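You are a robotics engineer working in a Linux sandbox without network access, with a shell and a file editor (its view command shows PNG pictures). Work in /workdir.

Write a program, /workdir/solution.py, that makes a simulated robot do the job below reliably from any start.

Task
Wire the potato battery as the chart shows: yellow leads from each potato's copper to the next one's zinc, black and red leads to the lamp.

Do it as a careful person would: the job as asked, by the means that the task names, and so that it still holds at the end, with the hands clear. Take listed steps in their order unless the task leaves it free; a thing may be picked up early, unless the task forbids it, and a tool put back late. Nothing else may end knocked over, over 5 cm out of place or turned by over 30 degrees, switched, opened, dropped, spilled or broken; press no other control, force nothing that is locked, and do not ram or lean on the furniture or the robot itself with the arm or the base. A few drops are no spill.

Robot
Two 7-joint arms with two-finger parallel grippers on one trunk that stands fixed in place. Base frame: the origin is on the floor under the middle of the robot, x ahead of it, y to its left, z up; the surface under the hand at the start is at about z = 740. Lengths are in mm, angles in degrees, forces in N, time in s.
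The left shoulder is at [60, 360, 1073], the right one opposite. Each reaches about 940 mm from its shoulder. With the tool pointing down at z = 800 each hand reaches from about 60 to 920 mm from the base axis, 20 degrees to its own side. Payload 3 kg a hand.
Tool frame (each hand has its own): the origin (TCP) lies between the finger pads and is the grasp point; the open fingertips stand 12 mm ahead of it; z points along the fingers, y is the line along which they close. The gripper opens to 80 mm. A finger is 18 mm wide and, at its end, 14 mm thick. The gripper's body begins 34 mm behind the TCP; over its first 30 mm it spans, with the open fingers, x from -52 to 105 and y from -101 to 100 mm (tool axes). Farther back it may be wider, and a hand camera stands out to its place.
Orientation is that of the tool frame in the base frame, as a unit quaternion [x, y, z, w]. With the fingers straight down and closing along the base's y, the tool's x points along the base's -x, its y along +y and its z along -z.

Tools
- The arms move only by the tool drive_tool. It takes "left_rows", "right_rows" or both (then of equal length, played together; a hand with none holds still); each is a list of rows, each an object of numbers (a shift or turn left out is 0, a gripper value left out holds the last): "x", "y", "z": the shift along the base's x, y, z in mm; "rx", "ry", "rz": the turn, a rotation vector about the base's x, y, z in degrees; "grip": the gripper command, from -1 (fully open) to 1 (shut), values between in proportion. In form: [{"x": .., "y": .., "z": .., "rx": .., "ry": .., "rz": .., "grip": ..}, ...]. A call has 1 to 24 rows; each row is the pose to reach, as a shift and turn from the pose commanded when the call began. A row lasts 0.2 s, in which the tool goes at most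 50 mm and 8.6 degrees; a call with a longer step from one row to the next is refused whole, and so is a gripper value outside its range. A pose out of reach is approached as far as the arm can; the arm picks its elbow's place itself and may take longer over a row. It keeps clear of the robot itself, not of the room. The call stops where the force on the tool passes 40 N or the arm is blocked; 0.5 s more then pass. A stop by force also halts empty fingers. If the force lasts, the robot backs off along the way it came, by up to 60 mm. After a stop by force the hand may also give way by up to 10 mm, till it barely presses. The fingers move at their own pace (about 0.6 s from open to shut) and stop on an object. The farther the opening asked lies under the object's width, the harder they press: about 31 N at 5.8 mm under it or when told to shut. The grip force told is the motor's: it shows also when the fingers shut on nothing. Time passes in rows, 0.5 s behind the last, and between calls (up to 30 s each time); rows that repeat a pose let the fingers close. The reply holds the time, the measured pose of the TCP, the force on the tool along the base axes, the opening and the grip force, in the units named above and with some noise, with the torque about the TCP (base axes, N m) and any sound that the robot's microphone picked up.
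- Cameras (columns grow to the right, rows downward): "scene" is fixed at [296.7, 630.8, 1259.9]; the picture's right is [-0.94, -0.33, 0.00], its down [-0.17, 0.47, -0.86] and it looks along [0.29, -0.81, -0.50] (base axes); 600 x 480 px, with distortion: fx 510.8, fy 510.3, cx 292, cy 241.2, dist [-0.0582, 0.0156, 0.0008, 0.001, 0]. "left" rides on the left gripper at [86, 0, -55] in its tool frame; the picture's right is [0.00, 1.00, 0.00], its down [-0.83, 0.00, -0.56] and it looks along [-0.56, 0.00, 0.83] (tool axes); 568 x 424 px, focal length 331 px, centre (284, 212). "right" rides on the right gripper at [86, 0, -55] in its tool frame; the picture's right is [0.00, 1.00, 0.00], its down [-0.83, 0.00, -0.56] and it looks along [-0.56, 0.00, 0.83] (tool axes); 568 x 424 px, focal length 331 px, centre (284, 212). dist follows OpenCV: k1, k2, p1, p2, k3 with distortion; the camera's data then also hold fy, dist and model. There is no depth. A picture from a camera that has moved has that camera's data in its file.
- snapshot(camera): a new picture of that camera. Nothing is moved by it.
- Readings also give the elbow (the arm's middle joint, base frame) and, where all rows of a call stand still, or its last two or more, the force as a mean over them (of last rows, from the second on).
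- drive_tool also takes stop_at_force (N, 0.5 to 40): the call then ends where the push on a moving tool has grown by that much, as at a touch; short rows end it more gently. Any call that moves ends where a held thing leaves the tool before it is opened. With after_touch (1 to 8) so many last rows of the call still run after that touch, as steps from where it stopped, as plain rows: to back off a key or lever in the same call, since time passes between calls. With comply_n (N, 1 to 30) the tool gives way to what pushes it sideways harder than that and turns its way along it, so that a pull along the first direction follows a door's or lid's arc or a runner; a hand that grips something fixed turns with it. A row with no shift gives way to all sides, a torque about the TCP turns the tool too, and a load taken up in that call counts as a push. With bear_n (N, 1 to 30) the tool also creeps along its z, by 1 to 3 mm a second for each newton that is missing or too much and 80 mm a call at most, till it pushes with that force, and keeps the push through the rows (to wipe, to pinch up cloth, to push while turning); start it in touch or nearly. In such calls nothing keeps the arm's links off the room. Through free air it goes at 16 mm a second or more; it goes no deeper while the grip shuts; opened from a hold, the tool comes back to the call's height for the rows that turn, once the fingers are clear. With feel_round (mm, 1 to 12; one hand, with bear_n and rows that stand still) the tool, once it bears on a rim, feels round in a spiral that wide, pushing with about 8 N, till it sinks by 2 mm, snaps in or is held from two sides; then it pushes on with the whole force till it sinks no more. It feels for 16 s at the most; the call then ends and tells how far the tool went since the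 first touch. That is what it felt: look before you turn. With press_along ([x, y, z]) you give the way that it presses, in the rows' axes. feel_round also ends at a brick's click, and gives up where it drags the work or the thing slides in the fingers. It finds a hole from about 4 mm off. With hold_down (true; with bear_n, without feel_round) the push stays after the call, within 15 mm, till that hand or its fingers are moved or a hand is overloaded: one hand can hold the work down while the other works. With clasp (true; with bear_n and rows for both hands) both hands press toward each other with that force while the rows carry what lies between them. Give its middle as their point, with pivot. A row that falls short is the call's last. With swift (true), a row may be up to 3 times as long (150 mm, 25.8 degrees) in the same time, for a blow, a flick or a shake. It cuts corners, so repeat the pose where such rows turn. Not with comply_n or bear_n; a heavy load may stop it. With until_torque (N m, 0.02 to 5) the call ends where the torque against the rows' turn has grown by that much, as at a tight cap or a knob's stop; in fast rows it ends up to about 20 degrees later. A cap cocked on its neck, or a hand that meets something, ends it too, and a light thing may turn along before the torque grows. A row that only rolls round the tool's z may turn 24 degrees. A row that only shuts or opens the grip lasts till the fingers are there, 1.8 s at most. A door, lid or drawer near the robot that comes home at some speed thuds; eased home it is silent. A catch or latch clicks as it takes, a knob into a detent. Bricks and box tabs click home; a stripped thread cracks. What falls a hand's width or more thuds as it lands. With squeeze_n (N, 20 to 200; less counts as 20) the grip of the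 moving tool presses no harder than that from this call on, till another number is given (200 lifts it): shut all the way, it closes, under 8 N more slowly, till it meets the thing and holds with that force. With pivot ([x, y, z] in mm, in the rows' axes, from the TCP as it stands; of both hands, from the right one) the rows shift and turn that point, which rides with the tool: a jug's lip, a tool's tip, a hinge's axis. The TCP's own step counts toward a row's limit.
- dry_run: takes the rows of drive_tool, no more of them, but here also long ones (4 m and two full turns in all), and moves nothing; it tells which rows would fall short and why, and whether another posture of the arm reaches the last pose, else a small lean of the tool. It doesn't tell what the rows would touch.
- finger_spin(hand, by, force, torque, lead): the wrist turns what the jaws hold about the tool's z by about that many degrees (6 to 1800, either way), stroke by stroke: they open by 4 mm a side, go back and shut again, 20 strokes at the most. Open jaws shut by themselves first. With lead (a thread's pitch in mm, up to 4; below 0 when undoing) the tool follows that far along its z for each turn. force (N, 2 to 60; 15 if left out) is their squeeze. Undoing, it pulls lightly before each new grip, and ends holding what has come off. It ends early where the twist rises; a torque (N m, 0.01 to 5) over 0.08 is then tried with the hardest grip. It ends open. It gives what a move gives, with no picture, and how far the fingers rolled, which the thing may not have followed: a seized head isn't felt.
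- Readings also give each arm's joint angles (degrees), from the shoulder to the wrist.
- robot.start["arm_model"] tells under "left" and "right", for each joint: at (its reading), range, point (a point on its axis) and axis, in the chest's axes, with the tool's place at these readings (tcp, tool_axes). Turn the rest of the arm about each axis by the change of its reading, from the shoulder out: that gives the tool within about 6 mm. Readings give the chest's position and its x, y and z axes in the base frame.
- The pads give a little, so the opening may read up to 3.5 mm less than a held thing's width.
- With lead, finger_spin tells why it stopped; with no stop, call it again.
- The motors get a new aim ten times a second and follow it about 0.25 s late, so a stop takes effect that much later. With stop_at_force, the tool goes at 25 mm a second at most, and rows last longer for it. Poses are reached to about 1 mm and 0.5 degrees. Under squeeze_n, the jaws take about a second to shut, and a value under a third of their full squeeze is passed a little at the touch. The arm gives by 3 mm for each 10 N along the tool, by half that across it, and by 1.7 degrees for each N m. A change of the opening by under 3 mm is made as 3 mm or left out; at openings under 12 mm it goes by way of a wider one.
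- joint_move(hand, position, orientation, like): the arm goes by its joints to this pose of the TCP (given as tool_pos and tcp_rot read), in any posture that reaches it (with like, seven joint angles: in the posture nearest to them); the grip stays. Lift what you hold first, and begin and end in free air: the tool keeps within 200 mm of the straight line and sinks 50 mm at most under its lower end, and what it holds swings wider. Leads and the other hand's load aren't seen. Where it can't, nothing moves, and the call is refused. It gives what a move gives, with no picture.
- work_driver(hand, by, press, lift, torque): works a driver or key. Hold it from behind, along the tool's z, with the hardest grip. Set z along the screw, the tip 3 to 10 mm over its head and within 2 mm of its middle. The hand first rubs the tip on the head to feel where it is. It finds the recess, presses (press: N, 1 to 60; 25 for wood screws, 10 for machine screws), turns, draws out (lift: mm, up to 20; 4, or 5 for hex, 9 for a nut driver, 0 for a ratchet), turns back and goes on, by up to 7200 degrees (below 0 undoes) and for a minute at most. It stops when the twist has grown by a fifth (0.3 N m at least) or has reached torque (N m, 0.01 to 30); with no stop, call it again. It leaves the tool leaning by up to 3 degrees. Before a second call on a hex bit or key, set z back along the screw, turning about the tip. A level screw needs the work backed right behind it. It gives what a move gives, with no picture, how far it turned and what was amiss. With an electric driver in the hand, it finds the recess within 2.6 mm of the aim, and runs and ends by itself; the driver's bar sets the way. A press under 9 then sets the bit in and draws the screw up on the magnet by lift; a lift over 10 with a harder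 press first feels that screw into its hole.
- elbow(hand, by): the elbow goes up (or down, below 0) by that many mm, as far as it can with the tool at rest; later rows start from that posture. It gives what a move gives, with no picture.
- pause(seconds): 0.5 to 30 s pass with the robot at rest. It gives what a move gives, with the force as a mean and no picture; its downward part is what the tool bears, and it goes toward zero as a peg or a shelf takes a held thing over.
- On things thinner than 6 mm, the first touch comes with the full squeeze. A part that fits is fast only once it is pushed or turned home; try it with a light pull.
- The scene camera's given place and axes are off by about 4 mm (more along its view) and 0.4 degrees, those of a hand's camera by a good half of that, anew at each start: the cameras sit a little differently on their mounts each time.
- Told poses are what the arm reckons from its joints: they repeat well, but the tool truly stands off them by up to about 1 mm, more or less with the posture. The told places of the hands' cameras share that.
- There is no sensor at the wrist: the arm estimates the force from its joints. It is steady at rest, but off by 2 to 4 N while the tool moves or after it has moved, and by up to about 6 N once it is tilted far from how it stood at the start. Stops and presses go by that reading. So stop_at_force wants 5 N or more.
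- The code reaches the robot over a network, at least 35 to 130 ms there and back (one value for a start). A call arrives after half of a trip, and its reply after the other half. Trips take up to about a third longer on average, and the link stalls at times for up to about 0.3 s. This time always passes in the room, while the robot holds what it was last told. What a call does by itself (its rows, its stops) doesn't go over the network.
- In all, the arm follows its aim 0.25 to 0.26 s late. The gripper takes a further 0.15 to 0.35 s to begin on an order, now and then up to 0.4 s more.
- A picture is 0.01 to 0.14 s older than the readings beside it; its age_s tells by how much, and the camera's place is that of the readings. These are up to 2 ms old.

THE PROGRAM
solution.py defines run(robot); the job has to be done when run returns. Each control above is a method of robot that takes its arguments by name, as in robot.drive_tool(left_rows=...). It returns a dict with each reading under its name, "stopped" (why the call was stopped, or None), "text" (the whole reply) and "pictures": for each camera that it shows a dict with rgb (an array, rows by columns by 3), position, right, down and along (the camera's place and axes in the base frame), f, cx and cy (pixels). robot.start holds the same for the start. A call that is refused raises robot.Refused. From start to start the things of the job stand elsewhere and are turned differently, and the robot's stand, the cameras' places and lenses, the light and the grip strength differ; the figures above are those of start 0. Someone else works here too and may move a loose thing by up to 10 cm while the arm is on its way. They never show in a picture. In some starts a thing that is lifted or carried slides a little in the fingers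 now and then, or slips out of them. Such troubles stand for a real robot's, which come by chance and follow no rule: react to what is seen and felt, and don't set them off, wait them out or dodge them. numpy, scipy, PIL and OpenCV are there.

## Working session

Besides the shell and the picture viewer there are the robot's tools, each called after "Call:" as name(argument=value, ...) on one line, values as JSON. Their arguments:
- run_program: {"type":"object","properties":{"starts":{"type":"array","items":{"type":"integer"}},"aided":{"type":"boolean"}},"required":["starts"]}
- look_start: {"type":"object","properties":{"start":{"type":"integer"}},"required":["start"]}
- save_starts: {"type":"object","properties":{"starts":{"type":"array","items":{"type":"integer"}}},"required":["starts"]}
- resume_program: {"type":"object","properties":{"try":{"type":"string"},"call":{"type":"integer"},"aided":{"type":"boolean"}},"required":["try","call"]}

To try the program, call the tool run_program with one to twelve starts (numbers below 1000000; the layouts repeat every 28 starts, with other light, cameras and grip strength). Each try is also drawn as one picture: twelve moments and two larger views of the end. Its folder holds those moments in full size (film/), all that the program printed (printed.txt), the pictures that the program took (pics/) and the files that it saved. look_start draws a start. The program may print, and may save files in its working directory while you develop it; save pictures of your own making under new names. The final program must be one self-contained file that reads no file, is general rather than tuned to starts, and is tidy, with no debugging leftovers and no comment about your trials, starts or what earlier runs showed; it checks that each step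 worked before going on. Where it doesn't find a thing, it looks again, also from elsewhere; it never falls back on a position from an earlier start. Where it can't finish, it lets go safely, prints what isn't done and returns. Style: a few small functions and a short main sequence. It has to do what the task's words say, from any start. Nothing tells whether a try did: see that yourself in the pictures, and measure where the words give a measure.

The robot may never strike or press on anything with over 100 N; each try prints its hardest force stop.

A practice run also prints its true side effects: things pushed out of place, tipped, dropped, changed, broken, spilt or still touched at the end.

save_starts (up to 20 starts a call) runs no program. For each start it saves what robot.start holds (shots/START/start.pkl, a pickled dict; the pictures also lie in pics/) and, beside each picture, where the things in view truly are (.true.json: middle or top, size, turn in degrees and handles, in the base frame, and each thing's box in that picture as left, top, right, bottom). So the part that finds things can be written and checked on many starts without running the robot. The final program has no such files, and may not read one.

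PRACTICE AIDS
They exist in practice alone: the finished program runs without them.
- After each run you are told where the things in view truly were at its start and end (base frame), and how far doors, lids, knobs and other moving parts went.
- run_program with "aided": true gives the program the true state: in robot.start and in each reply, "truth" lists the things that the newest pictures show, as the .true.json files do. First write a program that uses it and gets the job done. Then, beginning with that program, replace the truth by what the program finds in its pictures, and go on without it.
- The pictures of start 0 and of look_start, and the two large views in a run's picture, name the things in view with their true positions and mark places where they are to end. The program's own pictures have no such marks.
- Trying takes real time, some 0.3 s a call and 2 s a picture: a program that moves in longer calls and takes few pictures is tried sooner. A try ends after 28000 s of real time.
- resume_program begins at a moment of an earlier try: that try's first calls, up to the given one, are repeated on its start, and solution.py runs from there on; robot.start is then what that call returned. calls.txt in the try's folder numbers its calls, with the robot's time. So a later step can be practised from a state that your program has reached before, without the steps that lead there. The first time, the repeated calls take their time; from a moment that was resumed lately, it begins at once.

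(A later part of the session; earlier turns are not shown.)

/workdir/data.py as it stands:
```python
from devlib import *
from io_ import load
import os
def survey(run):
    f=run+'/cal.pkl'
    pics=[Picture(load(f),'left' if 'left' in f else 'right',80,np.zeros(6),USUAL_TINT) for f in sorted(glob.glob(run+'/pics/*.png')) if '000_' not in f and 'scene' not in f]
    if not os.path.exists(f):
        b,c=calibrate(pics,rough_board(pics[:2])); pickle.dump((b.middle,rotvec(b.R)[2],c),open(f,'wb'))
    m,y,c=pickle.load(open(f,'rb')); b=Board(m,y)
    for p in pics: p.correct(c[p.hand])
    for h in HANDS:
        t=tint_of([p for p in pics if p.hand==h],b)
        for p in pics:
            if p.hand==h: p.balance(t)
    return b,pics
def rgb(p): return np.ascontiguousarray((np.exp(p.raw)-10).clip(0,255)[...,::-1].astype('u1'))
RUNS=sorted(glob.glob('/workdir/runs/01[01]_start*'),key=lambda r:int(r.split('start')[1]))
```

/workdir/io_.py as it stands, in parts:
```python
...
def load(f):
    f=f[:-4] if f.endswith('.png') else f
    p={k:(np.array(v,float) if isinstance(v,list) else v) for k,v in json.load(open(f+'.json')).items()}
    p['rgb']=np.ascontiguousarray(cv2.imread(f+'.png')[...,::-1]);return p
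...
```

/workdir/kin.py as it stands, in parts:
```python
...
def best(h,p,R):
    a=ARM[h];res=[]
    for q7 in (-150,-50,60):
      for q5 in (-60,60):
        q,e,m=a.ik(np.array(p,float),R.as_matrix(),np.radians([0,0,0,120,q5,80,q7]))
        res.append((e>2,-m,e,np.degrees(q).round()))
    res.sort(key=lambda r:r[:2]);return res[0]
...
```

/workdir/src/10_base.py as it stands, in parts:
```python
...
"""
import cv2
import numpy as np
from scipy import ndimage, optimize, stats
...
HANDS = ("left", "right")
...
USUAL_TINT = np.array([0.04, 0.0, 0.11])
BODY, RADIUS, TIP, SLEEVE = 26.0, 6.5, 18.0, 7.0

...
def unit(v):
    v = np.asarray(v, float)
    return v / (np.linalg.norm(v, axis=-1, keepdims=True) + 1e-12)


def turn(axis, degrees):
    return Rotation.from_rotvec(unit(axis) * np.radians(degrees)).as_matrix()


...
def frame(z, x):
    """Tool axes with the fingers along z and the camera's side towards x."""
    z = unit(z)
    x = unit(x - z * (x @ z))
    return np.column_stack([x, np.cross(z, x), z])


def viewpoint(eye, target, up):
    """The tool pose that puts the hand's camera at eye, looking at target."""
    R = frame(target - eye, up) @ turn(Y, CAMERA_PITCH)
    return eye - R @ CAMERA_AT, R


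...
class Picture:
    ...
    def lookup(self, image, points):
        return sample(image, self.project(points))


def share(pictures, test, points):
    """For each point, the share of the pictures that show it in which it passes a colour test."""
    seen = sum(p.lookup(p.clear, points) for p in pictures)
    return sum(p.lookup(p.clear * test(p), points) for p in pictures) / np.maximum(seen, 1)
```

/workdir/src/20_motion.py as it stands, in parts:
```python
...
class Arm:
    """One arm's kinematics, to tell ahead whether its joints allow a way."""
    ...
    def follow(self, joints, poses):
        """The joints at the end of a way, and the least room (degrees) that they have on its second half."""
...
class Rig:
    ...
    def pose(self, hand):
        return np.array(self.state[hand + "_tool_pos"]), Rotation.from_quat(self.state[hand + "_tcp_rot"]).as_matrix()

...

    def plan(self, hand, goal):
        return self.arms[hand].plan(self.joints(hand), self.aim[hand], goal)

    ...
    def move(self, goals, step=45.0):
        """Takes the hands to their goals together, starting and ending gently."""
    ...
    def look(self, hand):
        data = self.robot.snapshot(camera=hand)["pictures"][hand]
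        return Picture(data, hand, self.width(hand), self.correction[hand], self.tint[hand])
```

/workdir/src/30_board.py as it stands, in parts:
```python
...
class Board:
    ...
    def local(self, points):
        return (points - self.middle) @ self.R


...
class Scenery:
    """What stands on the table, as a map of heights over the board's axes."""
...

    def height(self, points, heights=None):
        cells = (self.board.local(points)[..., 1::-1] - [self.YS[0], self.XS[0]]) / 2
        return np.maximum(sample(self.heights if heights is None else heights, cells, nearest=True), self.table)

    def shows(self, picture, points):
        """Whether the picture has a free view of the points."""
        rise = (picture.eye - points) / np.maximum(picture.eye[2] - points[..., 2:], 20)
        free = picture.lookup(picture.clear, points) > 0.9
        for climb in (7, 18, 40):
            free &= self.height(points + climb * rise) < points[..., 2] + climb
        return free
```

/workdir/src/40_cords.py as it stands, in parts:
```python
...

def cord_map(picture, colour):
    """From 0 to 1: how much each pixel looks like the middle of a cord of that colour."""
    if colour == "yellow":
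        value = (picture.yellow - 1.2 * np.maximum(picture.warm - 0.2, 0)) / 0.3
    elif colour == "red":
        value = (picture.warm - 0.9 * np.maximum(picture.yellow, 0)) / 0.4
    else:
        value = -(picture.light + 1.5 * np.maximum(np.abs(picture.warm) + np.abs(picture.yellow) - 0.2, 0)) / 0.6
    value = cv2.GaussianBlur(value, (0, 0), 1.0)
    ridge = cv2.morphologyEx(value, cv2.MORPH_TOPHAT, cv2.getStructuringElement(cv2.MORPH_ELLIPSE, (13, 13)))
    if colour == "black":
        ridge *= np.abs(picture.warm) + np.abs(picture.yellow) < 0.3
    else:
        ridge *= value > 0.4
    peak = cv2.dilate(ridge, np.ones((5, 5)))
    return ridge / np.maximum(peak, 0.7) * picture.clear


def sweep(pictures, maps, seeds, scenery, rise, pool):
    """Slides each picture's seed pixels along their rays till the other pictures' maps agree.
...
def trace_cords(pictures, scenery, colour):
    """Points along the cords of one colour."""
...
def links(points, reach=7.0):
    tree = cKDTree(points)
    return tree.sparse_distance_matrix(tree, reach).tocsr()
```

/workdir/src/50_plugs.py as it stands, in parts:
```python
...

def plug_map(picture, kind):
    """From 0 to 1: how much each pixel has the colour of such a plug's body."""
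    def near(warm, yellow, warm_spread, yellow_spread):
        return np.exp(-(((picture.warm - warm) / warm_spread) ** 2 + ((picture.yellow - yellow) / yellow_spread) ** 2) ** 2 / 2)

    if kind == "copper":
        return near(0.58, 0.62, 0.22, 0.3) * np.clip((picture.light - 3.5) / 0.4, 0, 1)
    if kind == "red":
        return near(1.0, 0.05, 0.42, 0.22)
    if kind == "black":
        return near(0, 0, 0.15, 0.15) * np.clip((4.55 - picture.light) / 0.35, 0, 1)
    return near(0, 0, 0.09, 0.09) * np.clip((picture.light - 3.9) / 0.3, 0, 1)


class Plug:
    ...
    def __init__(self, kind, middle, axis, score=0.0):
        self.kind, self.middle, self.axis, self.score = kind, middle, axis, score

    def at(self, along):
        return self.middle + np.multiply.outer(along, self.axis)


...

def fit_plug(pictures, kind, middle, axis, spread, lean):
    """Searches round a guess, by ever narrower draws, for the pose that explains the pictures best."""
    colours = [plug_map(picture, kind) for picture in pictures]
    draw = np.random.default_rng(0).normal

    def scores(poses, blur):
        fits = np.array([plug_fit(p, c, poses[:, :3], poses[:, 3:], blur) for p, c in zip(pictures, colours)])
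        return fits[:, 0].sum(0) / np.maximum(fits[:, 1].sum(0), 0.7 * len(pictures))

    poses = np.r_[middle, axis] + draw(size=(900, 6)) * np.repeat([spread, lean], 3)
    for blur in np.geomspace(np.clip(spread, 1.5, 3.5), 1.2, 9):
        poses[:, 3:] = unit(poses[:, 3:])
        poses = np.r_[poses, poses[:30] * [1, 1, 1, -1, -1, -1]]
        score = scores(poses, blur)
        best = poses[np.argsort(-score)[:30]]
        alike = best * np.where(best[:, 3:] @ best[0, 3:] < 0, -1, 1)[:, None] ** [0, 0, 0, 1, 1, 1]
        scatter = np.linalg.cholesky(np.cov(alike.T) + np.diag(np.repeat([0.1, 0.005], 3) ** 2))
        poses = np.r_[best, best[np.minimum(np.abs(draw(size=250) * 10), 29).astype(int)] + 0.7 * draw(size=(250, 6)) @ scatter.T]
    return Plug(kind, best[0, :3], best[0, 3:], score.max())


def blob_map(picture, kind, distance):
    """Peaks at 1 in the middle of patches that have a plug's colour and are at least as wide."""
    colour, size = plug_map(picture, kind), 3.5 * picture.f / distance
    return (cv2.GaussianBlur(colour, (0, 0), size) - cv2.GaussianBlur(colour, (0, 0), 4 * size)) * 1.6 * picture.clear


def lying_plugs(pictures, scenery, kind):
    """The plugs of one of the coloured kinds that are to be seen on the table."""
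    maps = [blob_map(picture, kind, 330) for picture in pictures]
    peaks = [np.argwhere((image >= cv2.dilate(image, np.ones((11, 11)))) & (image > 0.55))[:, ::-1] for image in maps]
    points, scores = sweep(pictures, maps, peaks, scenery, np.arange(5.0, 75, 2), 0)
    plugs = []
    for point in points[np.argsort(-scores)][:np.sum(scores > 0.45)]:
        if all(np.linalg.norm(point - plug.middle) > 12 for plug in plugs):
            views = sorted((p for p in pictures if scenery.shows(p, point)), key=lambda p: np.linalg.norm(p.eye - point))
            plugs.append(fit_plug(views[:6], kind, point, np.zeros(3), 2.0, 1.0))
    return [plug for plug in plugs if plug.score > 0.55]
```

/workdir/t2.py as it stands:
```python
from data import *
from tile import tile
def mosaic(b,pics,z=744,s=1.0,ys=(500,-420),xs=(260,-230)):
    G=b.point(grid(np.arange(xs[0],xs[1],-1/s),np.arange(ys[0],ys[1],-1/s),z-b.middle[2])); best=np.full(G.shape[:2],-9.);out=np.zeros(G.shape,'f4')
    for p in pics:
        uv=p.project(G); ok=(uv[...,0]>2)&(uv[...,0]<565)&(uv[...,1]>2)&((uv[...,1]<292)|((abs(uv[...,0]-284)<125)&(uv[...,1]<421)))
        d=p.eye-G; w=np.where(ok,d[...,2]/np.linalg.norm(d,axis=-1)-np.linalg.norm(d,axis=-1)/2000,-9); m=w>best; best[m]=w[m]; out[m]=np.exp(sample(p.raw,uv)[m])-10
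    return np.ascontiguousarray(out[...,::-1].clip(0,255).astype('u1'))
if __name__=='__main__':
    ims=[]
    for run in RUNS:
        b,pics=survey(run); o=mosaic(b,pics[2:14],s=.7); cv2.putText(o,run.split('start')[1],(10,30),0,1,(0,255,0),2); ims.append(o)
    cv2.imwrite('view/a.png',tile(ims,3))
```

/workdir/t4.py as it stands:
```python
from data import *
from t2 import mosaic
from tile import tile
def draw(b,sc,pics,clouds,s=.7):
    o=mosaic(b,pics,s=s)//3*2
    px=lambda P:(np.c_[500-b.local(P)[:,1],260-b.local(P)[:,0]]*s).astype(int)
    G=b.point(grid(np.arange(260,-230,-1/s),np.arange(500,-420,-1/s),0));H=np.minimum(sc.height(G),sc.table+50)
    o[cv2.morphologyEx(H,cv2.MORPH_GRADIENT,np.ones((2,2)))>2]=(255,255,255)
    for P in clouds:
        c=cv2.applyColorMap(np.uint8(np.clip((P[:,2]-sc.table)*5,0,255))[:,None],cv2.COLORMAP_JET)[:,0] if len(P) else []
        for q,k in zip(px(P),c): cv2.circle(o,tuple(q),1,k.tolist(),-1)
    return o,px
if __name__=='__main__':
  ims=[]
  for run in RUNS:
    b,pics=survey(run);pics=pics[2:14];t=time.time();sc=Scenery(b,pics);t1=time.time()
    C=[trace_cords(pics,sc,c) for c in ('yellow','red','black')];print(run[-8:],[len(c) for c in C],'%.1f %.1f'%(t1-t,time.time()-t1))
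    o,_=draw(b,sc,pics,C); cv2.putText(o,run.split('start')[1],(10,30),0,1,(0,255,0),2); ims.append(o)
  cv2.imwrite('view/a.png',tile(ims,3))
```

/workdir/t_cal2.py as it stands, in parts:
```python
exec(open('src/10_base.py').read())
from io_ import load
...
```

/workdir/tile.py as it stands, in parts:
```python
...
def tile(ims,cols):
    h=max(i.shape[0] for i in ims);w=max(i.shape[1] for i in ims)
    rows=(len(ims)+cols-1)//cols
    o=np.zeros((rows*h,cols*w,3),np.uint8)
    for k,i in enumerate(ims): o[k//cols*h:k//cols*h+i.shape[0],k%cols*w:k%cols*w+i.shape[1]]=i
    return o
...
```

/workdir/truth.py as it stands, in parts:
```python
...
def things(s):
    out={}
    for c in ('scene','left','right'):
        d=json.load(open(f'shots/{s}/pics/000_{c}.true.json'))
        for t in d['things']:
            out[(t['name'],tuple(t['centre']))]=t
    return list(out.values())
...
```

View /workdir/view/a.png

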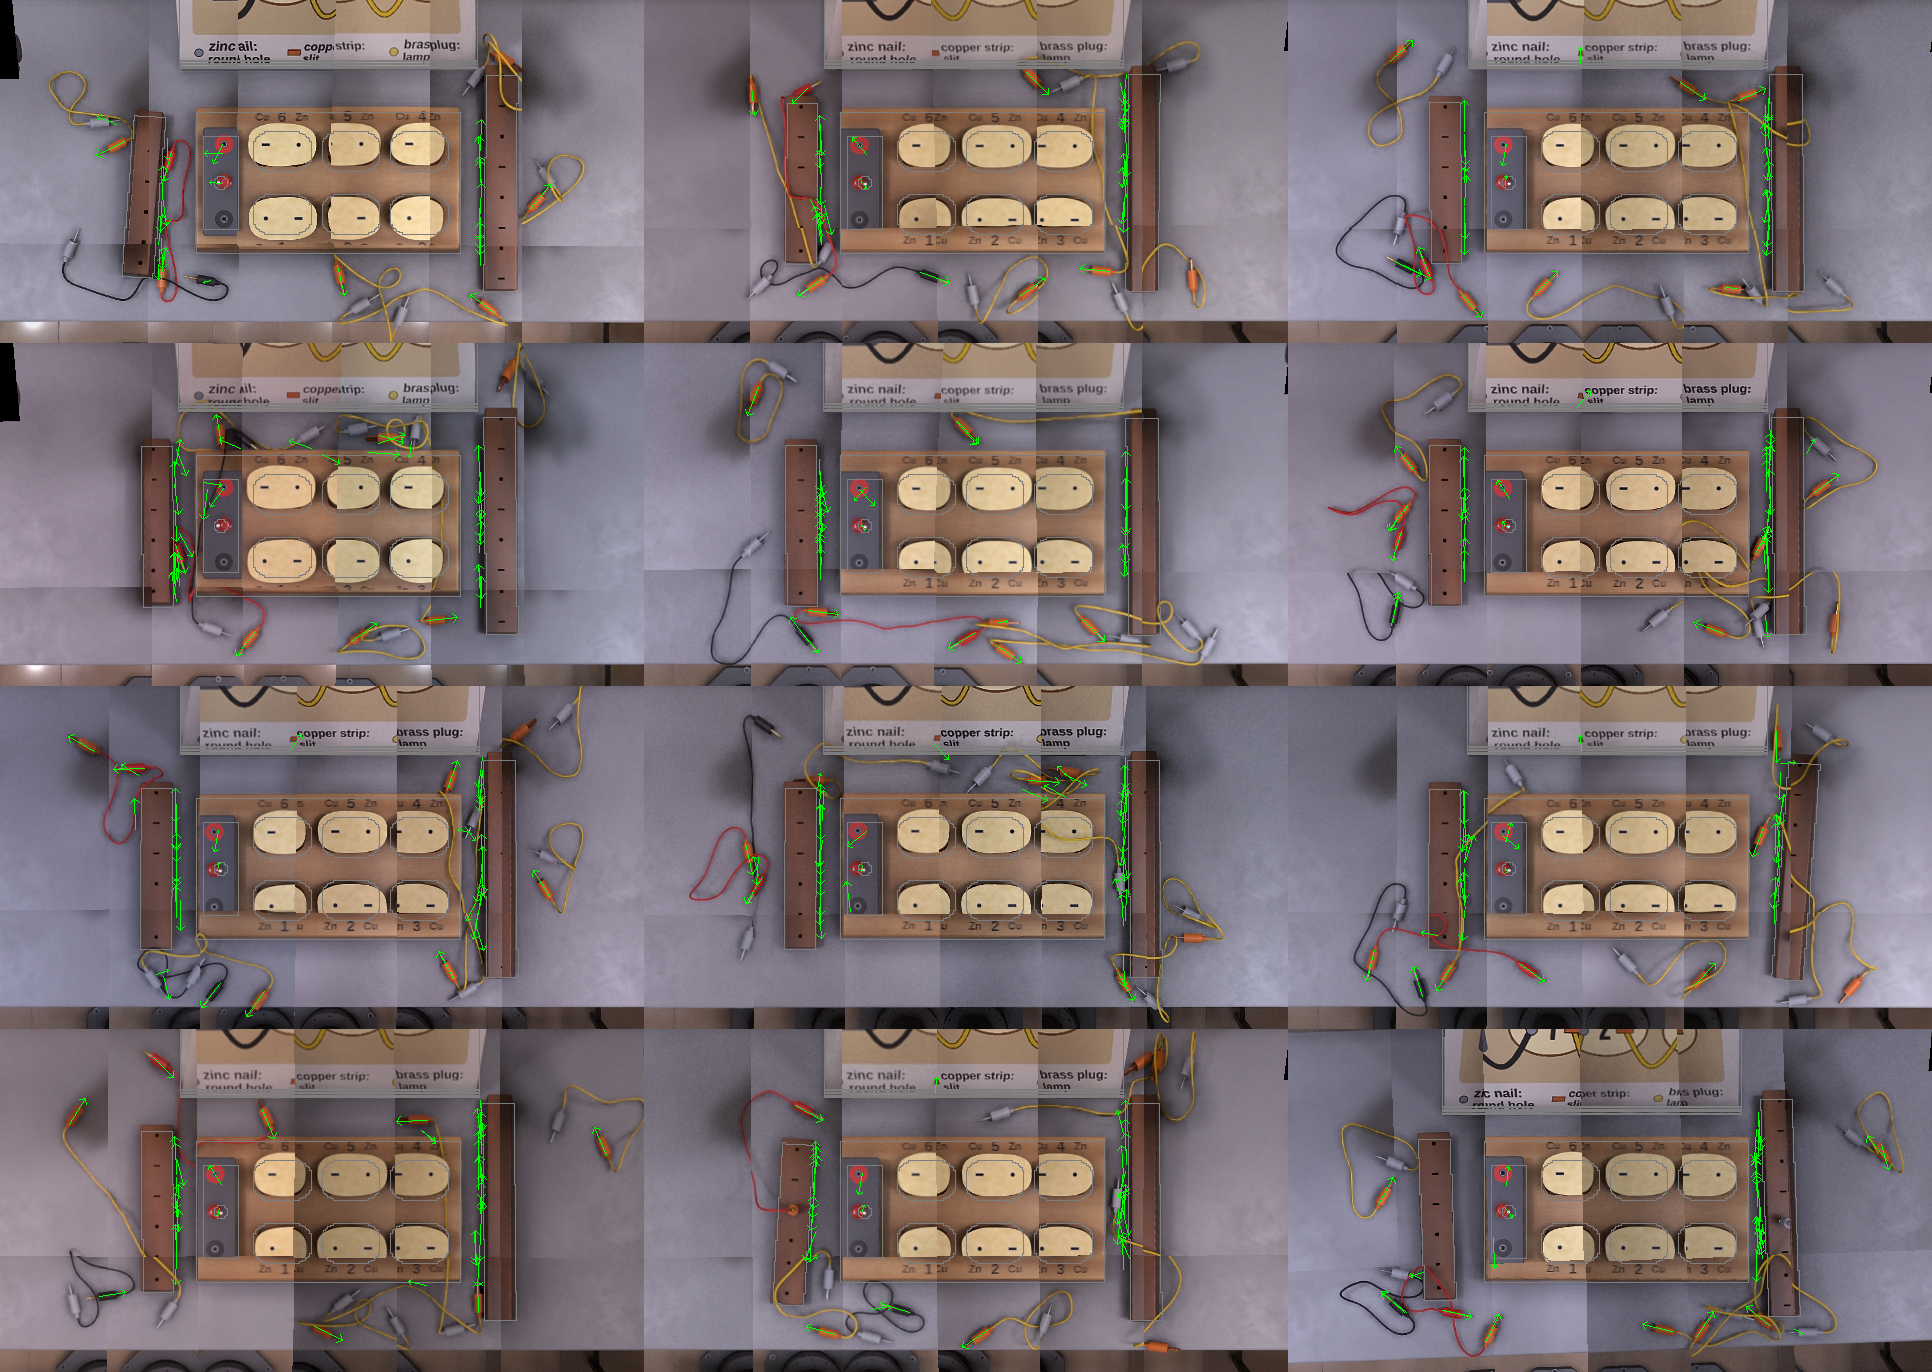

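```bash
cd /workdir && python3 - <<'E'
s=open('src/50_plugs.py').read()
a=s.index('def lying_plugs')
s=s[:a].rstrip()+'\n'
s=s.replace('''def fit_plug(pictures, kind, middle, axis, spread, lean):
    """Searches round a guess, by ever narrower draws, for the pose that explains the pictures best."""
    colours = [plug_map(picture, kind) for picture in pictures]
''','''def fit_plug(pictures, kind, middle, axis, spread, lean):
    """Searches round a guess, by ever narrower draws, for the pose that explains the pictures best."""
    colours = [plug_map(picture, kind) for picture in pictures]
''')
s=s.replace('''def plug_map(picture, kind):''','''@functools.lru_cache(maxsize=32)
def plug_map(picture, kind):''')
open('src/50_plugs.py','w').write(s)
s=open('src/10_base.py').read()
s=s.replace('import cv2\n','import functools\nimport itertools\n\nimport cv2\n',1)
open('src/10_base.py','w').write(s)
E
cat > src/60_layout.py <<'E'


# ---------------------------------------------------------------- what lies on the table

def survey(rig, middle):
    """Overlapping pictures of the whole table, taken by both hands."""
    pictures = []
    for row, (x, lean) in enumerate(((-200, 20), (-110, 15), (-20, 28))):
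        for column in range(4)[::(-1) ** row]:
            goals = {}
            for hand, first in (("left", 455), ("right", 25)):
                eye = middle + [x, first - 135 * min(column, 3 - (hand == "left")) - 45 * (row % 2), 275]
                goals[hand] = rig.within_reach(hand, viewpoint(eye, eye + turn(Y, -lean) @ -Z, -X))
            rig.move(goals)
            pictures += [rig.look(hand) for hand in HANDS if column < 3 or hand == "right"]
    return pictures


def directions(points):
    """Each cord point's direction, how straight the cord is there, and how far it is from its neighbours' middle."""
    along, straight, off = np.zeros((len(points), 3)), np.zeros(len(points)), np.zeros((len(points), 3))
    for i, group in enumerate(cKDTree(points).query_ball_point(points, 11.0)):
        middle = points[group].mean(0)
        spread, axes = np.linalg.eigh((points[group] - middle).T @ (points[group] - middle))
        along[i], straight[i], off[i] = axes[:, 2], spread[2] / (spread.sum() + 1), points[i] - middle
    return along, straight, off


class Layout:
    """The cords and plugs that a survey shows."""

    def __init__(self, pictures, scenery):
        self.pictures, self.scenery, self.plugs = pictures, scenery, []
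        self.cords = {colour: trace_cords(pictures, scenery, colour) for colour in COLOURS}
        for kind in ("copper", "red", "black"):
            self.find_coloured(kind)
        self.find_standing()
        self.find_grey()

    def try_plug(self, kind, middle, axis, spread, lean, least):
        views = [p for p in self.pictures if self.scenery.shows(p, middle)]
        if len(views) > 1 and all(np.linalg.norm(middle - plug.middle) > 12 for plug in self.plugs):
            views.sort(key=lambda p: np.linalg.norm(p.eye - middle))
            plug = fit_plug(views[:6], kind, middle, axis, spread, lean)
            if plug.score > least and all(np.linalg.norm(plug.middle - other.middle) > 10 for other in self.plugs):
                self.plugs.append(plug)

    def find_coloured(self, kind):
        maps = [blob_map(picture, kind, 330) for picture in self.pictures]
        peaks = [np.argwhere((image >= cv2.dilate(image, np.ones((11, 11)))) & (image > 0.55))[:, ::-1] for image in maps]
        points, scores = sweep(self.pictures, maps, peaks, self.scenery, np.arange(5.0, 75, 2), 0)
        tried = []
        for point in points[np.argsort(-scores)][:np.sum(scores > 0.45)]:
            if len(tried) < 14 and all(np.linalg.norm(point - other) > 8 for other in tried):
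                tried.append(point)
                self.try_plug(kind, point, np.zeros(3), 2.0, 1.0, 0.87 if kind == "black" else 0.78)

    def find_standing(self):
        for hole in self.scenery.rack_holes:
            for kind in ("zinc", "copper", "red", "black"):
                points = hole + [(x, y, 12) for x in (-3, 3) for y in (-3, 3)]
                if share(self.pictures, lambda p: plug_map(p, kind), points).mean() > 0.5:
                    self.try_plug(kind, hole + BODY / 2 * Z, -Z, 1.0, 0.03, 0.55)

    def find_grey(self):
        """Grey plugs hardly stand out from the table, so they are sought where a cord ends."""
        for colour in ("yellow", "black"):
            points = self.cords[colour]
            off = directions(points)[2]
            for i in np.flatnonzero(np.linalg.norm(off, axis=1) > 3.9):
                if all(np.linalg.norm(points[i] - plug.middle) > 27 or plug.kind != "zinc" for plug in self.plugs):
                    self.try_plug("zinc", points[i] + 20 * unit(off[i]), unit(off[i]), 2.5, 0.25, 0.55)

    def colour_of(self, plug):
        """The colour of the cord that leaves a plug."""
        if plug.kind in COLOURS:
            return plug.kind
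        ends = plug.at([-23, -27] if plug.kind == "zinc" else [-23, -27, 23, 27])
        gaps = {colour: cKDTree(self.cords[colour]).query(ends)[0].min() for colour in ("yellow", LAMP_LEAD[plug.kind])}
        return min(gaps, key=gaps.get) if min(gaps.values()) < 9 else None
E
python3 - <<'E'
s=open('/workdir/src/10_base.py').read()
s=s.replace("BODY, RADIUS,",'COLOURS = ("yellow", "black", "red")\nLAMP_LEAD = {"zinc": "black", "copper": "red"}\nBODY, RADIUS,',1)
open('/workdir/src/10_base.py','w').write(s)
s=open('/workdir/src/20_motion.py').read()
s=s.replace('''    def plan(self, hand, goal):
''','''    def stretch(self, hand, pose):
        """How far a pose puts the wrist from the shoulder."""
        return np.linalg.norm(pose[0] - WRIST * pose[1][:, 2] - self.arms[hand].points[1])

    def within_reach(self, hand, pose):
        """The pose, drawn level towards the shoulder as far as the arm needs."""
        inward = unit((self.arms[hand].points[1] - pose[0]) * [1, 1, 0])
        return pose[0] + inward * 1.15 * max(self.stretch(hand, pose) - EASY_REACH, 0), pose[1]

    def plan(self, hand, goal):
''')
open('/workdir/src/20_motion.py','w').write(s)
s=open('/workdir/src/10_base.py').read()
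s=s.replace("\nTABLE,","WRIST, EASY_REACH = 207.0, 745.0\n\nTABLE,",1)
open('/workdir/src/10_base.py','w').write(s)
E
sed -i 's/^def survey(run)/def load_survey(run)/' data.py; sed -i 's/=survey(/=load_survey(/' t2.py t4.py t6.py
cat > t6.py <<'E'
from t4 import *
from truth import things
ims=[]
for run in RUNS:
    b,pics=load_survey(run);pics=pics[2:14];sc=Scenery(b,pics);t=time.time();s=int(run.split('start')[1])
    L=Layout(pics,sc);T=[t for t in things(s) if 'plug' in t['name']]
    print(s,'%.1fs'%(time.time()-t),*['%.2f/%.0f'%(p.score,min(np.linalg.norm(t['centre']-p.at(5.5)) for t in T)) for p in L.plugs if p.kind=='zinc'])
    o,px=draw(b,sc,pics,[]);o=o//2*3
    for p in L.plugs: q=px(p.at([-13,31]));cv2.arrowedLine(o,tuple(q[0]),tuple(q[1]),{None:(255,0,255),'yellow':(0,255,0),'red':(255,255,0),'black':(255,0,0)}[L.colour_of(p)],1,tipLength=.2)
    ims.append(o)
cv2.imwrite('view/a.png',tile(ims,3))
E
python3 t6.py; python3 - <<'E'
from devlib import *
S=pickle.load(open('/workdir/shots/0/start.pkl','rb'));a=Arm(S,'left')
for p,R in (([620,-160,960],frame(-Z,-X)),([660,-75,960],frame(-Z,-X)),([750,60,800],frame(-Z,-X)),([780,60,800],frame(-Z,-X))):
    p=np.array(p,float);q,room=a.follow(a.zero,[(a.tcp+(p-a.tcp)*t,R) for t in np.linspace(0,1,9)]);print(np.linalg.norm(p+207*Z-a.points[1]),np.degrees(q).round(),room)
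E
```

```text
0 8.7s 0.61/56 0.72/17 0.78/28 0.74/30 0.55/58 0.60/68 0.62/178 0.76/37 0.74/35 0.67/69 0.61/52 0.62/20 0.63/33 0.61/72 0.61/87 0.61/43 0.59/20 0.72/50 0.67/172 0.74/39 0.59/211 0.77/51
1 8.3s 0.67/29 0.75/17 0.55/46 0.61/315 0.56/16 0.55/28 0.77/299 0.61/317 0.59/69 0.64/15 0.63/30 0.74/12 0.67/55 0.64/80 0.58/140 0.71/37 0.64/264 0.57/267
4 7.1s 0.86/217 0.63/47 0.67/59 0.65/65 0.68/15 0.63/231 0.64/240 0.60/273 0.57/271 0.81/12 0.67/48 0.86/23 0.76/16 0.66/86 0.74/15 0.68/27 0.60/320 0.57/330
5 7.8s 0.70/56 0.65/50 0.62/37 0.61/34 0.83/3 0.76/151 0.62/127 0.64/60 0.61/91 0.69/63 0.60/48 0.57/51 0.56/164 0.58/32 0.65/20 0.63/68 0.72/85
6 6.4s 0.73/292 0.64/51 0.82/39 0.63/54 0.85/26 0.74/43 0.79/25 0.80/1 0.73/114 0.69/17 0.59/14 0.67/137 0.70/12 0.68/160 0.60/276 0.66/239 0.74/18
7 8.1s 0.71/76 0.67/58 0.64/55 0.61/33 0.60/278 0.73/51 0.59/54 0.78/24 0.69/68 0.75/19 0.57/88 0.74/59 0.65/118 0.61/12 0.63/17 0.60/23 0.67/58 0.78/30 0.67/34 0.70/209 0.72/248 0.74/14
9 7.5s 0.74/18 0.69/280 0.79/43 0.78/42 0.58/62 0.64/54 0.67/8 0.61/35 0.58/27 0.67/13 0.75/41 0.70/54 0.56/330 0.72/310 0.80/295 0.72/89 0.67/29 0.62/101 0.64/63 0.73/96 0.64/37 0.59/46
12 11.3s 0.61/43 0.81/26 0.66/69 0.62/67 0.62/23 0.56/42 0.55/39 0.58/66 0.70/11 0.66/36 0.72/101 0.65/19 0.63/118 0.58/31 0.66/111 0.69/21 0.58/56 0.76/10 0.55/22 0.56/67 0.56/46 0.56/87 0.55/68 0.86/25
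14 6.7s 0.96/11 0.69/36 0.63/100 0.64/53 0.63/94 0.57/41 0.77/147 0.78/32 0.62/16 0.69/18 0.74/30 0.72/31 0.55/17 0.59/37 0.57/69 0.73/31 0.67/24 0.62/39
18 7.8s 0.68/45 0.69/48 0.67/19 0.66/53 0.70/49 0.66/13 0.72/54 0.70/52 0.56/39 0.61/28 0.59/35 0.70/18 0.70/49 0.64/51 0.64/62 0.60/286 0.65/257 0.59/32 0.55/32 0.56/34
20 7.0s 0.57/60 0.66/37 0.64/34 0.74/54 0.78/12 0.61/126 1.02/2 0.73/115 0.58/30 0.66/195 0.72/58 0.73/21 0.71/48 0.70/14 0.71/22 0.74/36 0.72/80 0.60/183 0.92/198
26 5.3s 0.80/11 0.67/26 0.66/31 0.57/188 0.65/156 0.69/26 0.71/163 0.62/239 0.70/30 0.65/19 0.76/21 0.74/20 0.71/64 0.60/74 0.58/62 0.57/63 0.55/136 0.65/172 0.58/153
769.8787047321156 [37. 48.  9. 64. -7. 69. 46.] 37.61287114794431
746.9640018099935 [31. 41.  6. 74. -5. 65. 38.] 47.896145009254305
755.254407468106 [22. 57.  2. 71. -2. 52. 24.] 41.99219118776004
782.7574464672948 [22. 64.  2. 57. -2. 59. 23.] 30.669680336505646
```

View /workdir/view/a.png

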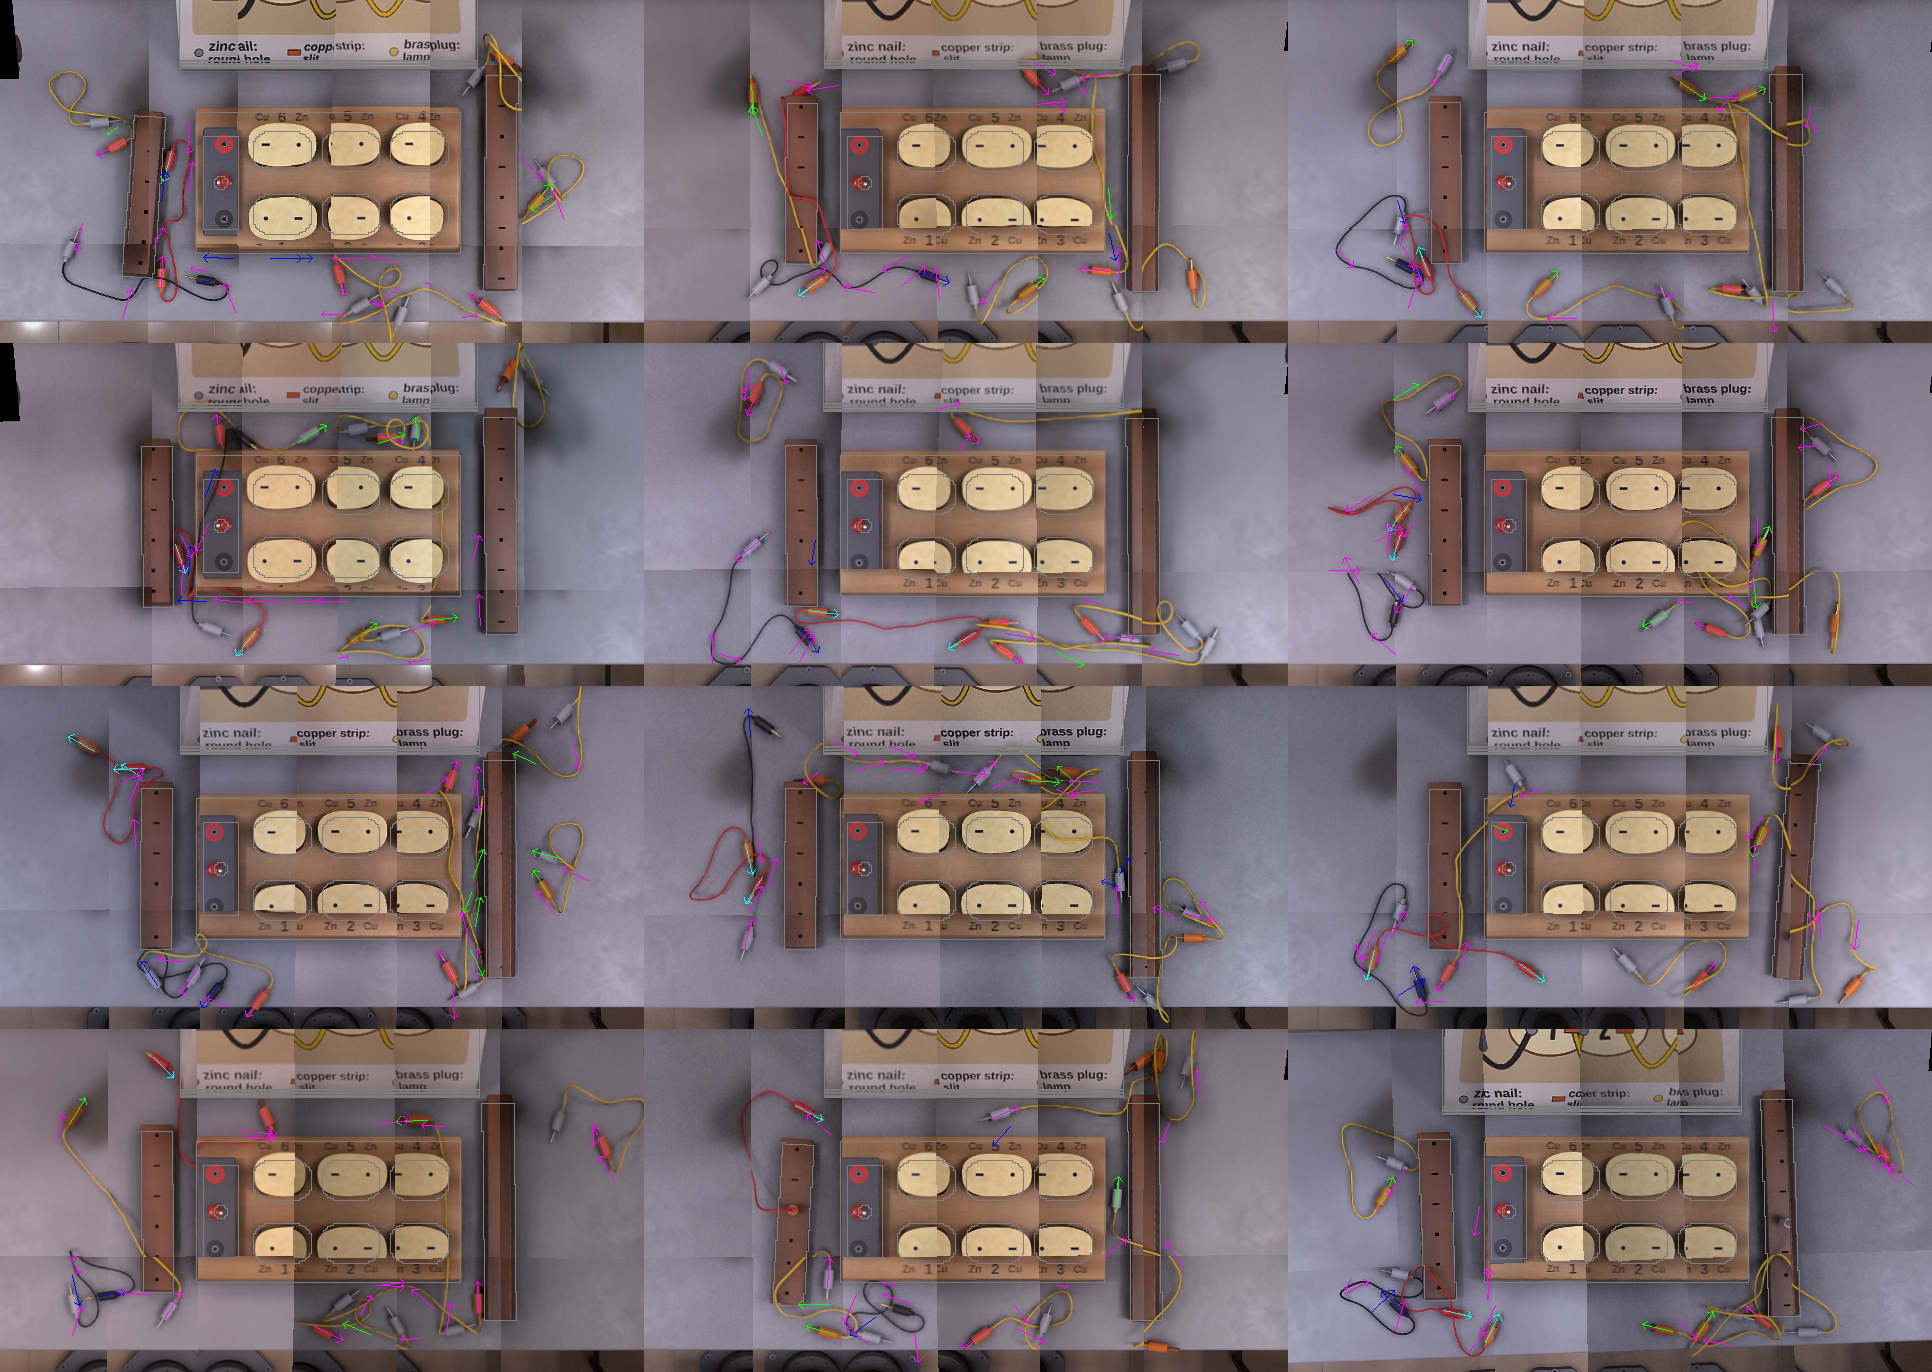

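```bash
cd /workdir && python3 - <<'E'
s=open('src/60_layout.py').read()
a=s.index('    def find_grey')
s=s[:a]+'''    def name_cord(self, plug, views):
        """Turns a plug so that its cord is behind it, and notes the cord's colour."""
        def evidence(colour, end):
            points = plug.at(end * np.array([22.0, 25.0, 28.0]))
            return np.mean([p.lookup(cv2.dilate(cord_map(p, colour), np.ones((3, 3))), points) for p in views])

        colours = ["yellow", LAMP_LEAD[plug.kind]] if plug.kind in LAMP_LEAD else [plug.kind]
        plug.colour, end = max(itertools.product(colours, (-1, 1)), key=lambda option: evidence(*option))
        if len(colours) > 1 and evidence(plug.colour, end) < 0.2:
            plug.colour = None
        plug.axis = -end * plug.axis

    def busyness(self, points):
        """How much the pictures vary round each point; bare surfaces are even."""
        seen = np.array([np.where(self.scenery.shows(p, points), p.lookup(edge_map(p), points), np.inf) for p in self.pictures])
        return np.minimum(np.sort(seen, 0)[1], 1.0)


@functools.lru_cache(maxsize=32)
def edge_map(picture):
    smooth = cv2.GaussianBlur(picture.log, (0, 0), 1.0)
    return cv2.morphologyEx(smooth, cv2.MORPH_GRADIENT, np.ones((5, 5))).max(2)
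'''
s=s.replace("        self.find_grey()\n","")
s=s.replace("""                self.plugs.append(plug)""","""                self.name_cord(plug, views[:6])
                self.plugs.append(plug)""")
s=s.replace('''    """Each cord point's direction, how straight the cord is there, and how far it is from its neighbours' middle."""
    along, straight, off = np.zeros((len(points), 3)), np.zeros(len(points)), np.zeros((len(points), 3))
''','''    """Each cord point's direction, and whether the cord runs evenly on both sides of it."""
    along, even = np.zeros((len(points), 3)), np.zeros(len(points), bool)
''').replace('''        along[i], straight[i], off[i] = axes[:, 2], spread[2] / (spread.sum() + 1), points[i] - middle
    return along, straight, off''','''        along[i] = axes[:, 2]
        even[i] = spread[2] > 0.88 * (spread.sum() + 1) and np.linalg.norm(points[i] - middle) < 2.5
    return along, even''')
s=s.replace("0.87 if kind == \"black\" else 0.78","0.87 if kind == \"black\" else 0.8")
open('src/60_layout.py','w').write(s)
s=open('src/40_cords.py').read()
s=s.replace("def cord_map","@functools.lru_cache(maxsize=80)\ndef cord_map")
open('src/40_cords.py','w').write(s)
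s=open('src/50_plugs.py').read()
s=s.replace("self.kind, self.middle, self.axis, self.score = kind, middle, axis, score","self.kind, self.middle, self.axis, self.score, self.colour = kind, middle, axis, score, None")
open('src/50_plugs.py','w').write(s)
E
cat > src/70_grasp.py <<'E'


# ---------------------------------------------------------------- choosing a grasp

def box_points(xs, ys, zs):
    return np.array(list(itertools.product(xs, ys, zs)), float)


HOUSING = np.r_[box_points((-19, 0, 19), np.linspace(-97, 97, 17), [-34]), box_points((-24, 24), (-100, 0, 100), [-100]),
                box_points((-50, -36), (-16, 0, 16), (-50, -85)), box_points((70, 86, 103), (-13, 0, 13), [-44]),
                box_points((35, 52), [0], [-65]), box_points((-44, 44), (-30, 30), (-110, -200))]


def finger_points(opening):
    half = np.r_[box_points((-9, 0, 9), opening / 2 + np.array([0, 7, 14]), [12]), box_points((-9, 9), [opening / 2 + 14], [-8]),
                 box_points((-9, 9), [opening / 2 + 21], [-17]), box_points((-9, 9), [opening / 2 + 27], [-27])]
    return np.r_[half, half * [1, -1, 1], box_points((-9, 9), [0], [12])]


class Grasp:
    """A way to take a lead: by a plug, or else by its cord at the target point."""

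    def __init__(self, target, plug, position, R, opening, cost):
        self.target, self.plug, self.position, self.R, self.opening, self.cost = target, plug, position, R, opening, cost


class GraspFinder:
    """Tries hand poses round the plugs and cords of a layout against the scenery."""
    TILTS = [(turn(Y, pitch) @ turn(X, lean), 0.4 * abs(pitch) + 0.7 * abs(lean))
             for pitch in (0, -8, 8, -20, 20) for lean in (0, -4, 4, -10, 10, -20, 20)]

    def __init__(self, layout, seated):
        self.layout, self.scenery, self.seated = layout, layout.scenery, np.reshape(seated, (-1, 3))
        heights = self.scenery.with_posts(list(self.seated + (BODY + 22) * Z) + [plug.middle + 8 * Z for plug in layout.plugs if plug.axis[2] < -0.8])
        self.tight, self.wide = (cv2.dilate(heights, cv2.getStructuringElement(cv2.MORPH_ELLIPSE, (size, size))) for size in (3, 7))
        self.bare = cv2.dilate(self.scenery.heights, np.ones((2, 2)))
        self.loose = [plug for plug in layout.plugs if all(np.linalg.norm(plug.at(BODY / 2) - hole) > 12 for hole in self.seated)]

    def poses(self, target, along, plug):
        """The best free pose for each way of turning the hand round a target."""
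        standing = abs(along[2]) > 0.8
        heading = np.degrees(np.arctan2(along[1], along[0]))
        for skew in (range(-75, 91, 15) if standing else (0, -25, 25, -45, 45)):
            off = 0 if standing else np.radians(abs(skew))
            opening = 18 * np.tan(off) + (13 if plug else 3) / np.cos(off) + (8 if plug else 10)
            tilts = self.TILTS[:1] if standing else self.TILTS
            depths = [7] if standing else (3, 6.3, 8) if plug else (6, 8.5, 10.6)
            for side in (0, 180):
                level = frame(-Z, turn(Z, heading + skew + side) @ X)
                Rs = np.array([level @ M for M, _ in tilts for _ in depths])
                places = target - Rs[:, :, 2] * np.tile(depths, len(tilts))[:, None]
                fingers = self.clearance(places, Rs, finger_points(opening), self.bare if standing else self.tight)
                housing = self.clearance(places, Rs, HOUSING, self.wide)
                costs = np.array([cost + 1.5 * rank for _, cost in tilts for rank in range(len(depths))]) + 35 * off
                costs = np.where((fingers > -0.4) & (housing > 1), costs + 2 * np.maximum(6 - housing, 0), np.inf)
                best = costs.argmin()
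                if np.isfinite(costs[best]):
                    yield Grasp(target, plug, places[best], Rs[best], opening, costs[best])

    def clearance(self, places, Rs, points, heights):
        points = places[:, None] + points @ Rs.transpose(0, 2, 1)
        return (points[..., 2] - self.scenery.height(points, heights)).min(1)

    def resting(self, point, radius):
        """The point, set onto the surface where it is nearly on it."""
        floor = self.scenery.height(point) + radius
        return np.r_[point[:2], floor if point[2] < floor + 1.5 else point[2]]

    def plug_grasps(self, colour):
        for plug in self.loose:
            if plug.colour == colour:
                for grasp in self.poses(self.resting(plug.middle, RADIUS), plug.axis, plug):
                    grasp.cost -= 150 * (plug.axis[2] < -0.8)
                    yield grasp

    def cord_grasps(self, colour):
        points = self.layout.cords[colour]
        along, even = directions(points)
        to_end = cord_distance(points, [plug.at(-24) for plug in self.loose if plug.colour == colour])
        to_wired = cord_distance(points, self.seated + (BODY + SLEEVE + 6) * Z)
        usable = np.flatnonzero(even & (np.abs(along[:, 2]) < 0.7) & (to_wired > 200))
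        for i in usable[np.unique(points[usable] // 8, axis=0, return_index=True)[1]]:
            target = self.resting(points[i], 1.5)
            from_end = min(to_end[i], abs(CORD - to_end[i])) if np.isfinite(to_end[i]) else 90
            for grasp in self.poses(target, along[i], None):
                grasp.cost += 30 + 0.7 * max(from_end - 50, 0) + 10 * (target[2] < self.scenery.height(target) + 3)
                yield grasp

    def crowding(self, grasp):
        """What else would come between or under the fingers."""
        def count(points, reach):
            x, y, z = np.abs((points - grasp.position) @ grasp.R - [0, 0, -20]).T
            return np.sum((x < 11) & (y < grasp.opening / 2 + reach) & (z < 34))

        cords = np.concatenate(list(self.layout.cords.values()))
        own = np.linalg.norm(cords - grasp.target, axis=1) < (8 if grasp.plug else 0)
        if not grasp.plug:
            own = cord_distance(cords, [grasp.target], 4.5) < 20
        plugs = np.reshape([plug.at(np.arange(-18.0, 31, 4)) for plug in self.loose if plug is not grasp.plug], (-1, 3))
        soles = grasp.position + box_points((-6, 0, 6), np.outer((-1, 1), grasp.opening / 2 + np.array([4, 11])).ravel(), [10]) @ grasp.R.T
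        busy = np.clip(self.layout.busyness(soles) / 0.2 - 1, 0, 1).mean()
        return 70 * (count(cords[~own], 0) > 1) + 25 * (count(cords[~own], 14) > 1) + 300 * (count(plugs, 19) > 0) + 50 * busy

    def urgency(self, target):
        """Leads near the potatoes get harder to take as the plugs go in, so they come first."""
        x, y, _ = self.scenery.board.local(target)
        return 0 if abs(y) > 235 or x > 190 else 70 if x > 60 else 50 if x > -110 else 15

    def grasps(self, colour, failures):
        """The grasps for a lead of one colour, best first; places where one failed come late."""
        found = list(self.plug_grasps(colour)) + list(self.cord_grasps(colour))
        for grasp in found:
            grasp.cost += sum(90 * (np.linalg.norm(grasp.target - place) < 15) for place in failures) - self.urgency(grasp.target)
        found = sorted(found, key=lambda grasp: grasp.cost)[:400]
        for grasp in found:
            grasp.cost += self.crowding(grasp)
        return sorted(found, key=lambda grasp: grasp.cost)


def cord_distance(points, ends, reach=7.0):
    """Each point's distance along the cords from the nearest of the ends."""
    gaps, nearest = cKDTree(points).query(np.reshape(ends, (-1, 3)))
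    if not np.any(gaps < 14):
        return np.full(len(points), np.inf)
    return csgraph.dijkstra(links(points, reach), indices=nearest[gaps < 14], min_only=True)
E
python3 - <<'E'
s=open('/workdir/src/30_board.py').read()
s=s.replace('''    def height(self, points''','''    def with_posts(self, tops):
        """The heights, with upright plugs that reach up to the given points."""
        heights = self.heights.copy()
        for top in tops:
            x, y, _ = self.board.local(top)
            heights[np.hypot(self.x - x, self.y - y) < RADIUS + 1] = top[2]
        return heights

    def height(self, points''')
open('/workdir/src/30_board.py','w').write(s)
s=open('/workdir/src/10_base.py').read()
s=s.replace("BODY, RADIUS, TIP, SLEEVE = 26.0, 6.5, 18.0, 7.0","BODY, RADIUS, TIP, SLEEVE, CORD = 26.0, 6.5, 18.0, 7.0, 290.0").replace("207.0, 745.0","207.0, 765.0")
open('/workdir/src/10_base.py','w').write(s)
E
cat > t6.py <<'E'
from t4 import *
def show(b,sc,pics,L,seated=(),s=.7,colours=COLOURS):
    F=GraspFinder(L,seated); o,px=draw(b,sc,pics,[],s);o=o//2*3
    for p in L.plugs: q=px(p.at([-13,31]));cv2.arrowedLine(o,tuple(q[0]),tuple(q[1]),{None:(255,0,255),'yellow':(0,255,0),'red':(255,255,0),'black':(255,0,0)}[p.colour],1,tipLength=.2)
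    for c in colours:
        t=time.time();G=F.grasps(c,[]);used=[];print('  ',c,len(G),'%.1fs'%(time.time()-t),end='')
        for g in G:
            if all(np.linalg.norm(g.target-u)>25 for u in used) and g.cost<150:
                used.append(g.target);q=px(g.position+np.array([[0,-g.opening/2-14,0],[0,g.opening/2+14,0]])@g.R.T)
                cv2.line(o,tuple(q[0]),tuple(q[1]),(255,255,255),1);cv2.putText(o,'%.0f'%g.cost,tuple(q[0]),0,.33,(0,255,255) if len(used)>1 else (0,0,255),1)
    return o
if __name__=='__main__':
  ims=[]
  for run in RUNS:
    b,pics=load_survey(run);pics=pics[2:14];sc=Scenery(b,pics);t=time.time()
    L=Layout(pics,sc);print('\n',run[-8:],'%.1fs'%(time.time()-t),end='');ims.append(show(b,sc,pics,L))
  cv2.imwrite('view/a.png',tile(ims,3))
E
python3 t6.py
```

```text
 0_start0 5.2s   yellow 400 3.0s   black 206 1.1s   red 58 0.7s
 1_start1 5.2s   yellow 400 3.2s   black 78 0.5s   red 295 1.9s
 1_start4 5.6s   yellow 400 3.5s   black 400 2.7s   red 400 2.6s
 0_start5 4.7s   yellow 234 1.6s   black 24 0.3s   red 206 1.3s
 1_start6 4.9s   yellow 400 2.2s   black 400 2.1s   red 32 0.2s
 1_start7 5.6s   yellow 400 2.3s   black 291 1.4s   red 280 1.6s
 1_start9 4.2s   yellow 400 3.1s   black 290 1.5s   red 327 1.8s
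 _start12 4.6s   yellow 400 2.6s   black 350 2.6s   red 400 2.9s
 _start14 4.7s   yellow 400 3.0s   black 398 2.7s   red 274 1.6s
 _start18 4.7s   yellow 400 3.2s   black 400 2.5s   red 39 0.6s
 _start20 5.0s   yellow 400 2.9s   black 116 1.0s   red 355 1.9s
 _start26 5.1s   yellow 400 3.0s   black 400 2.6s   red 368 2.1s
```

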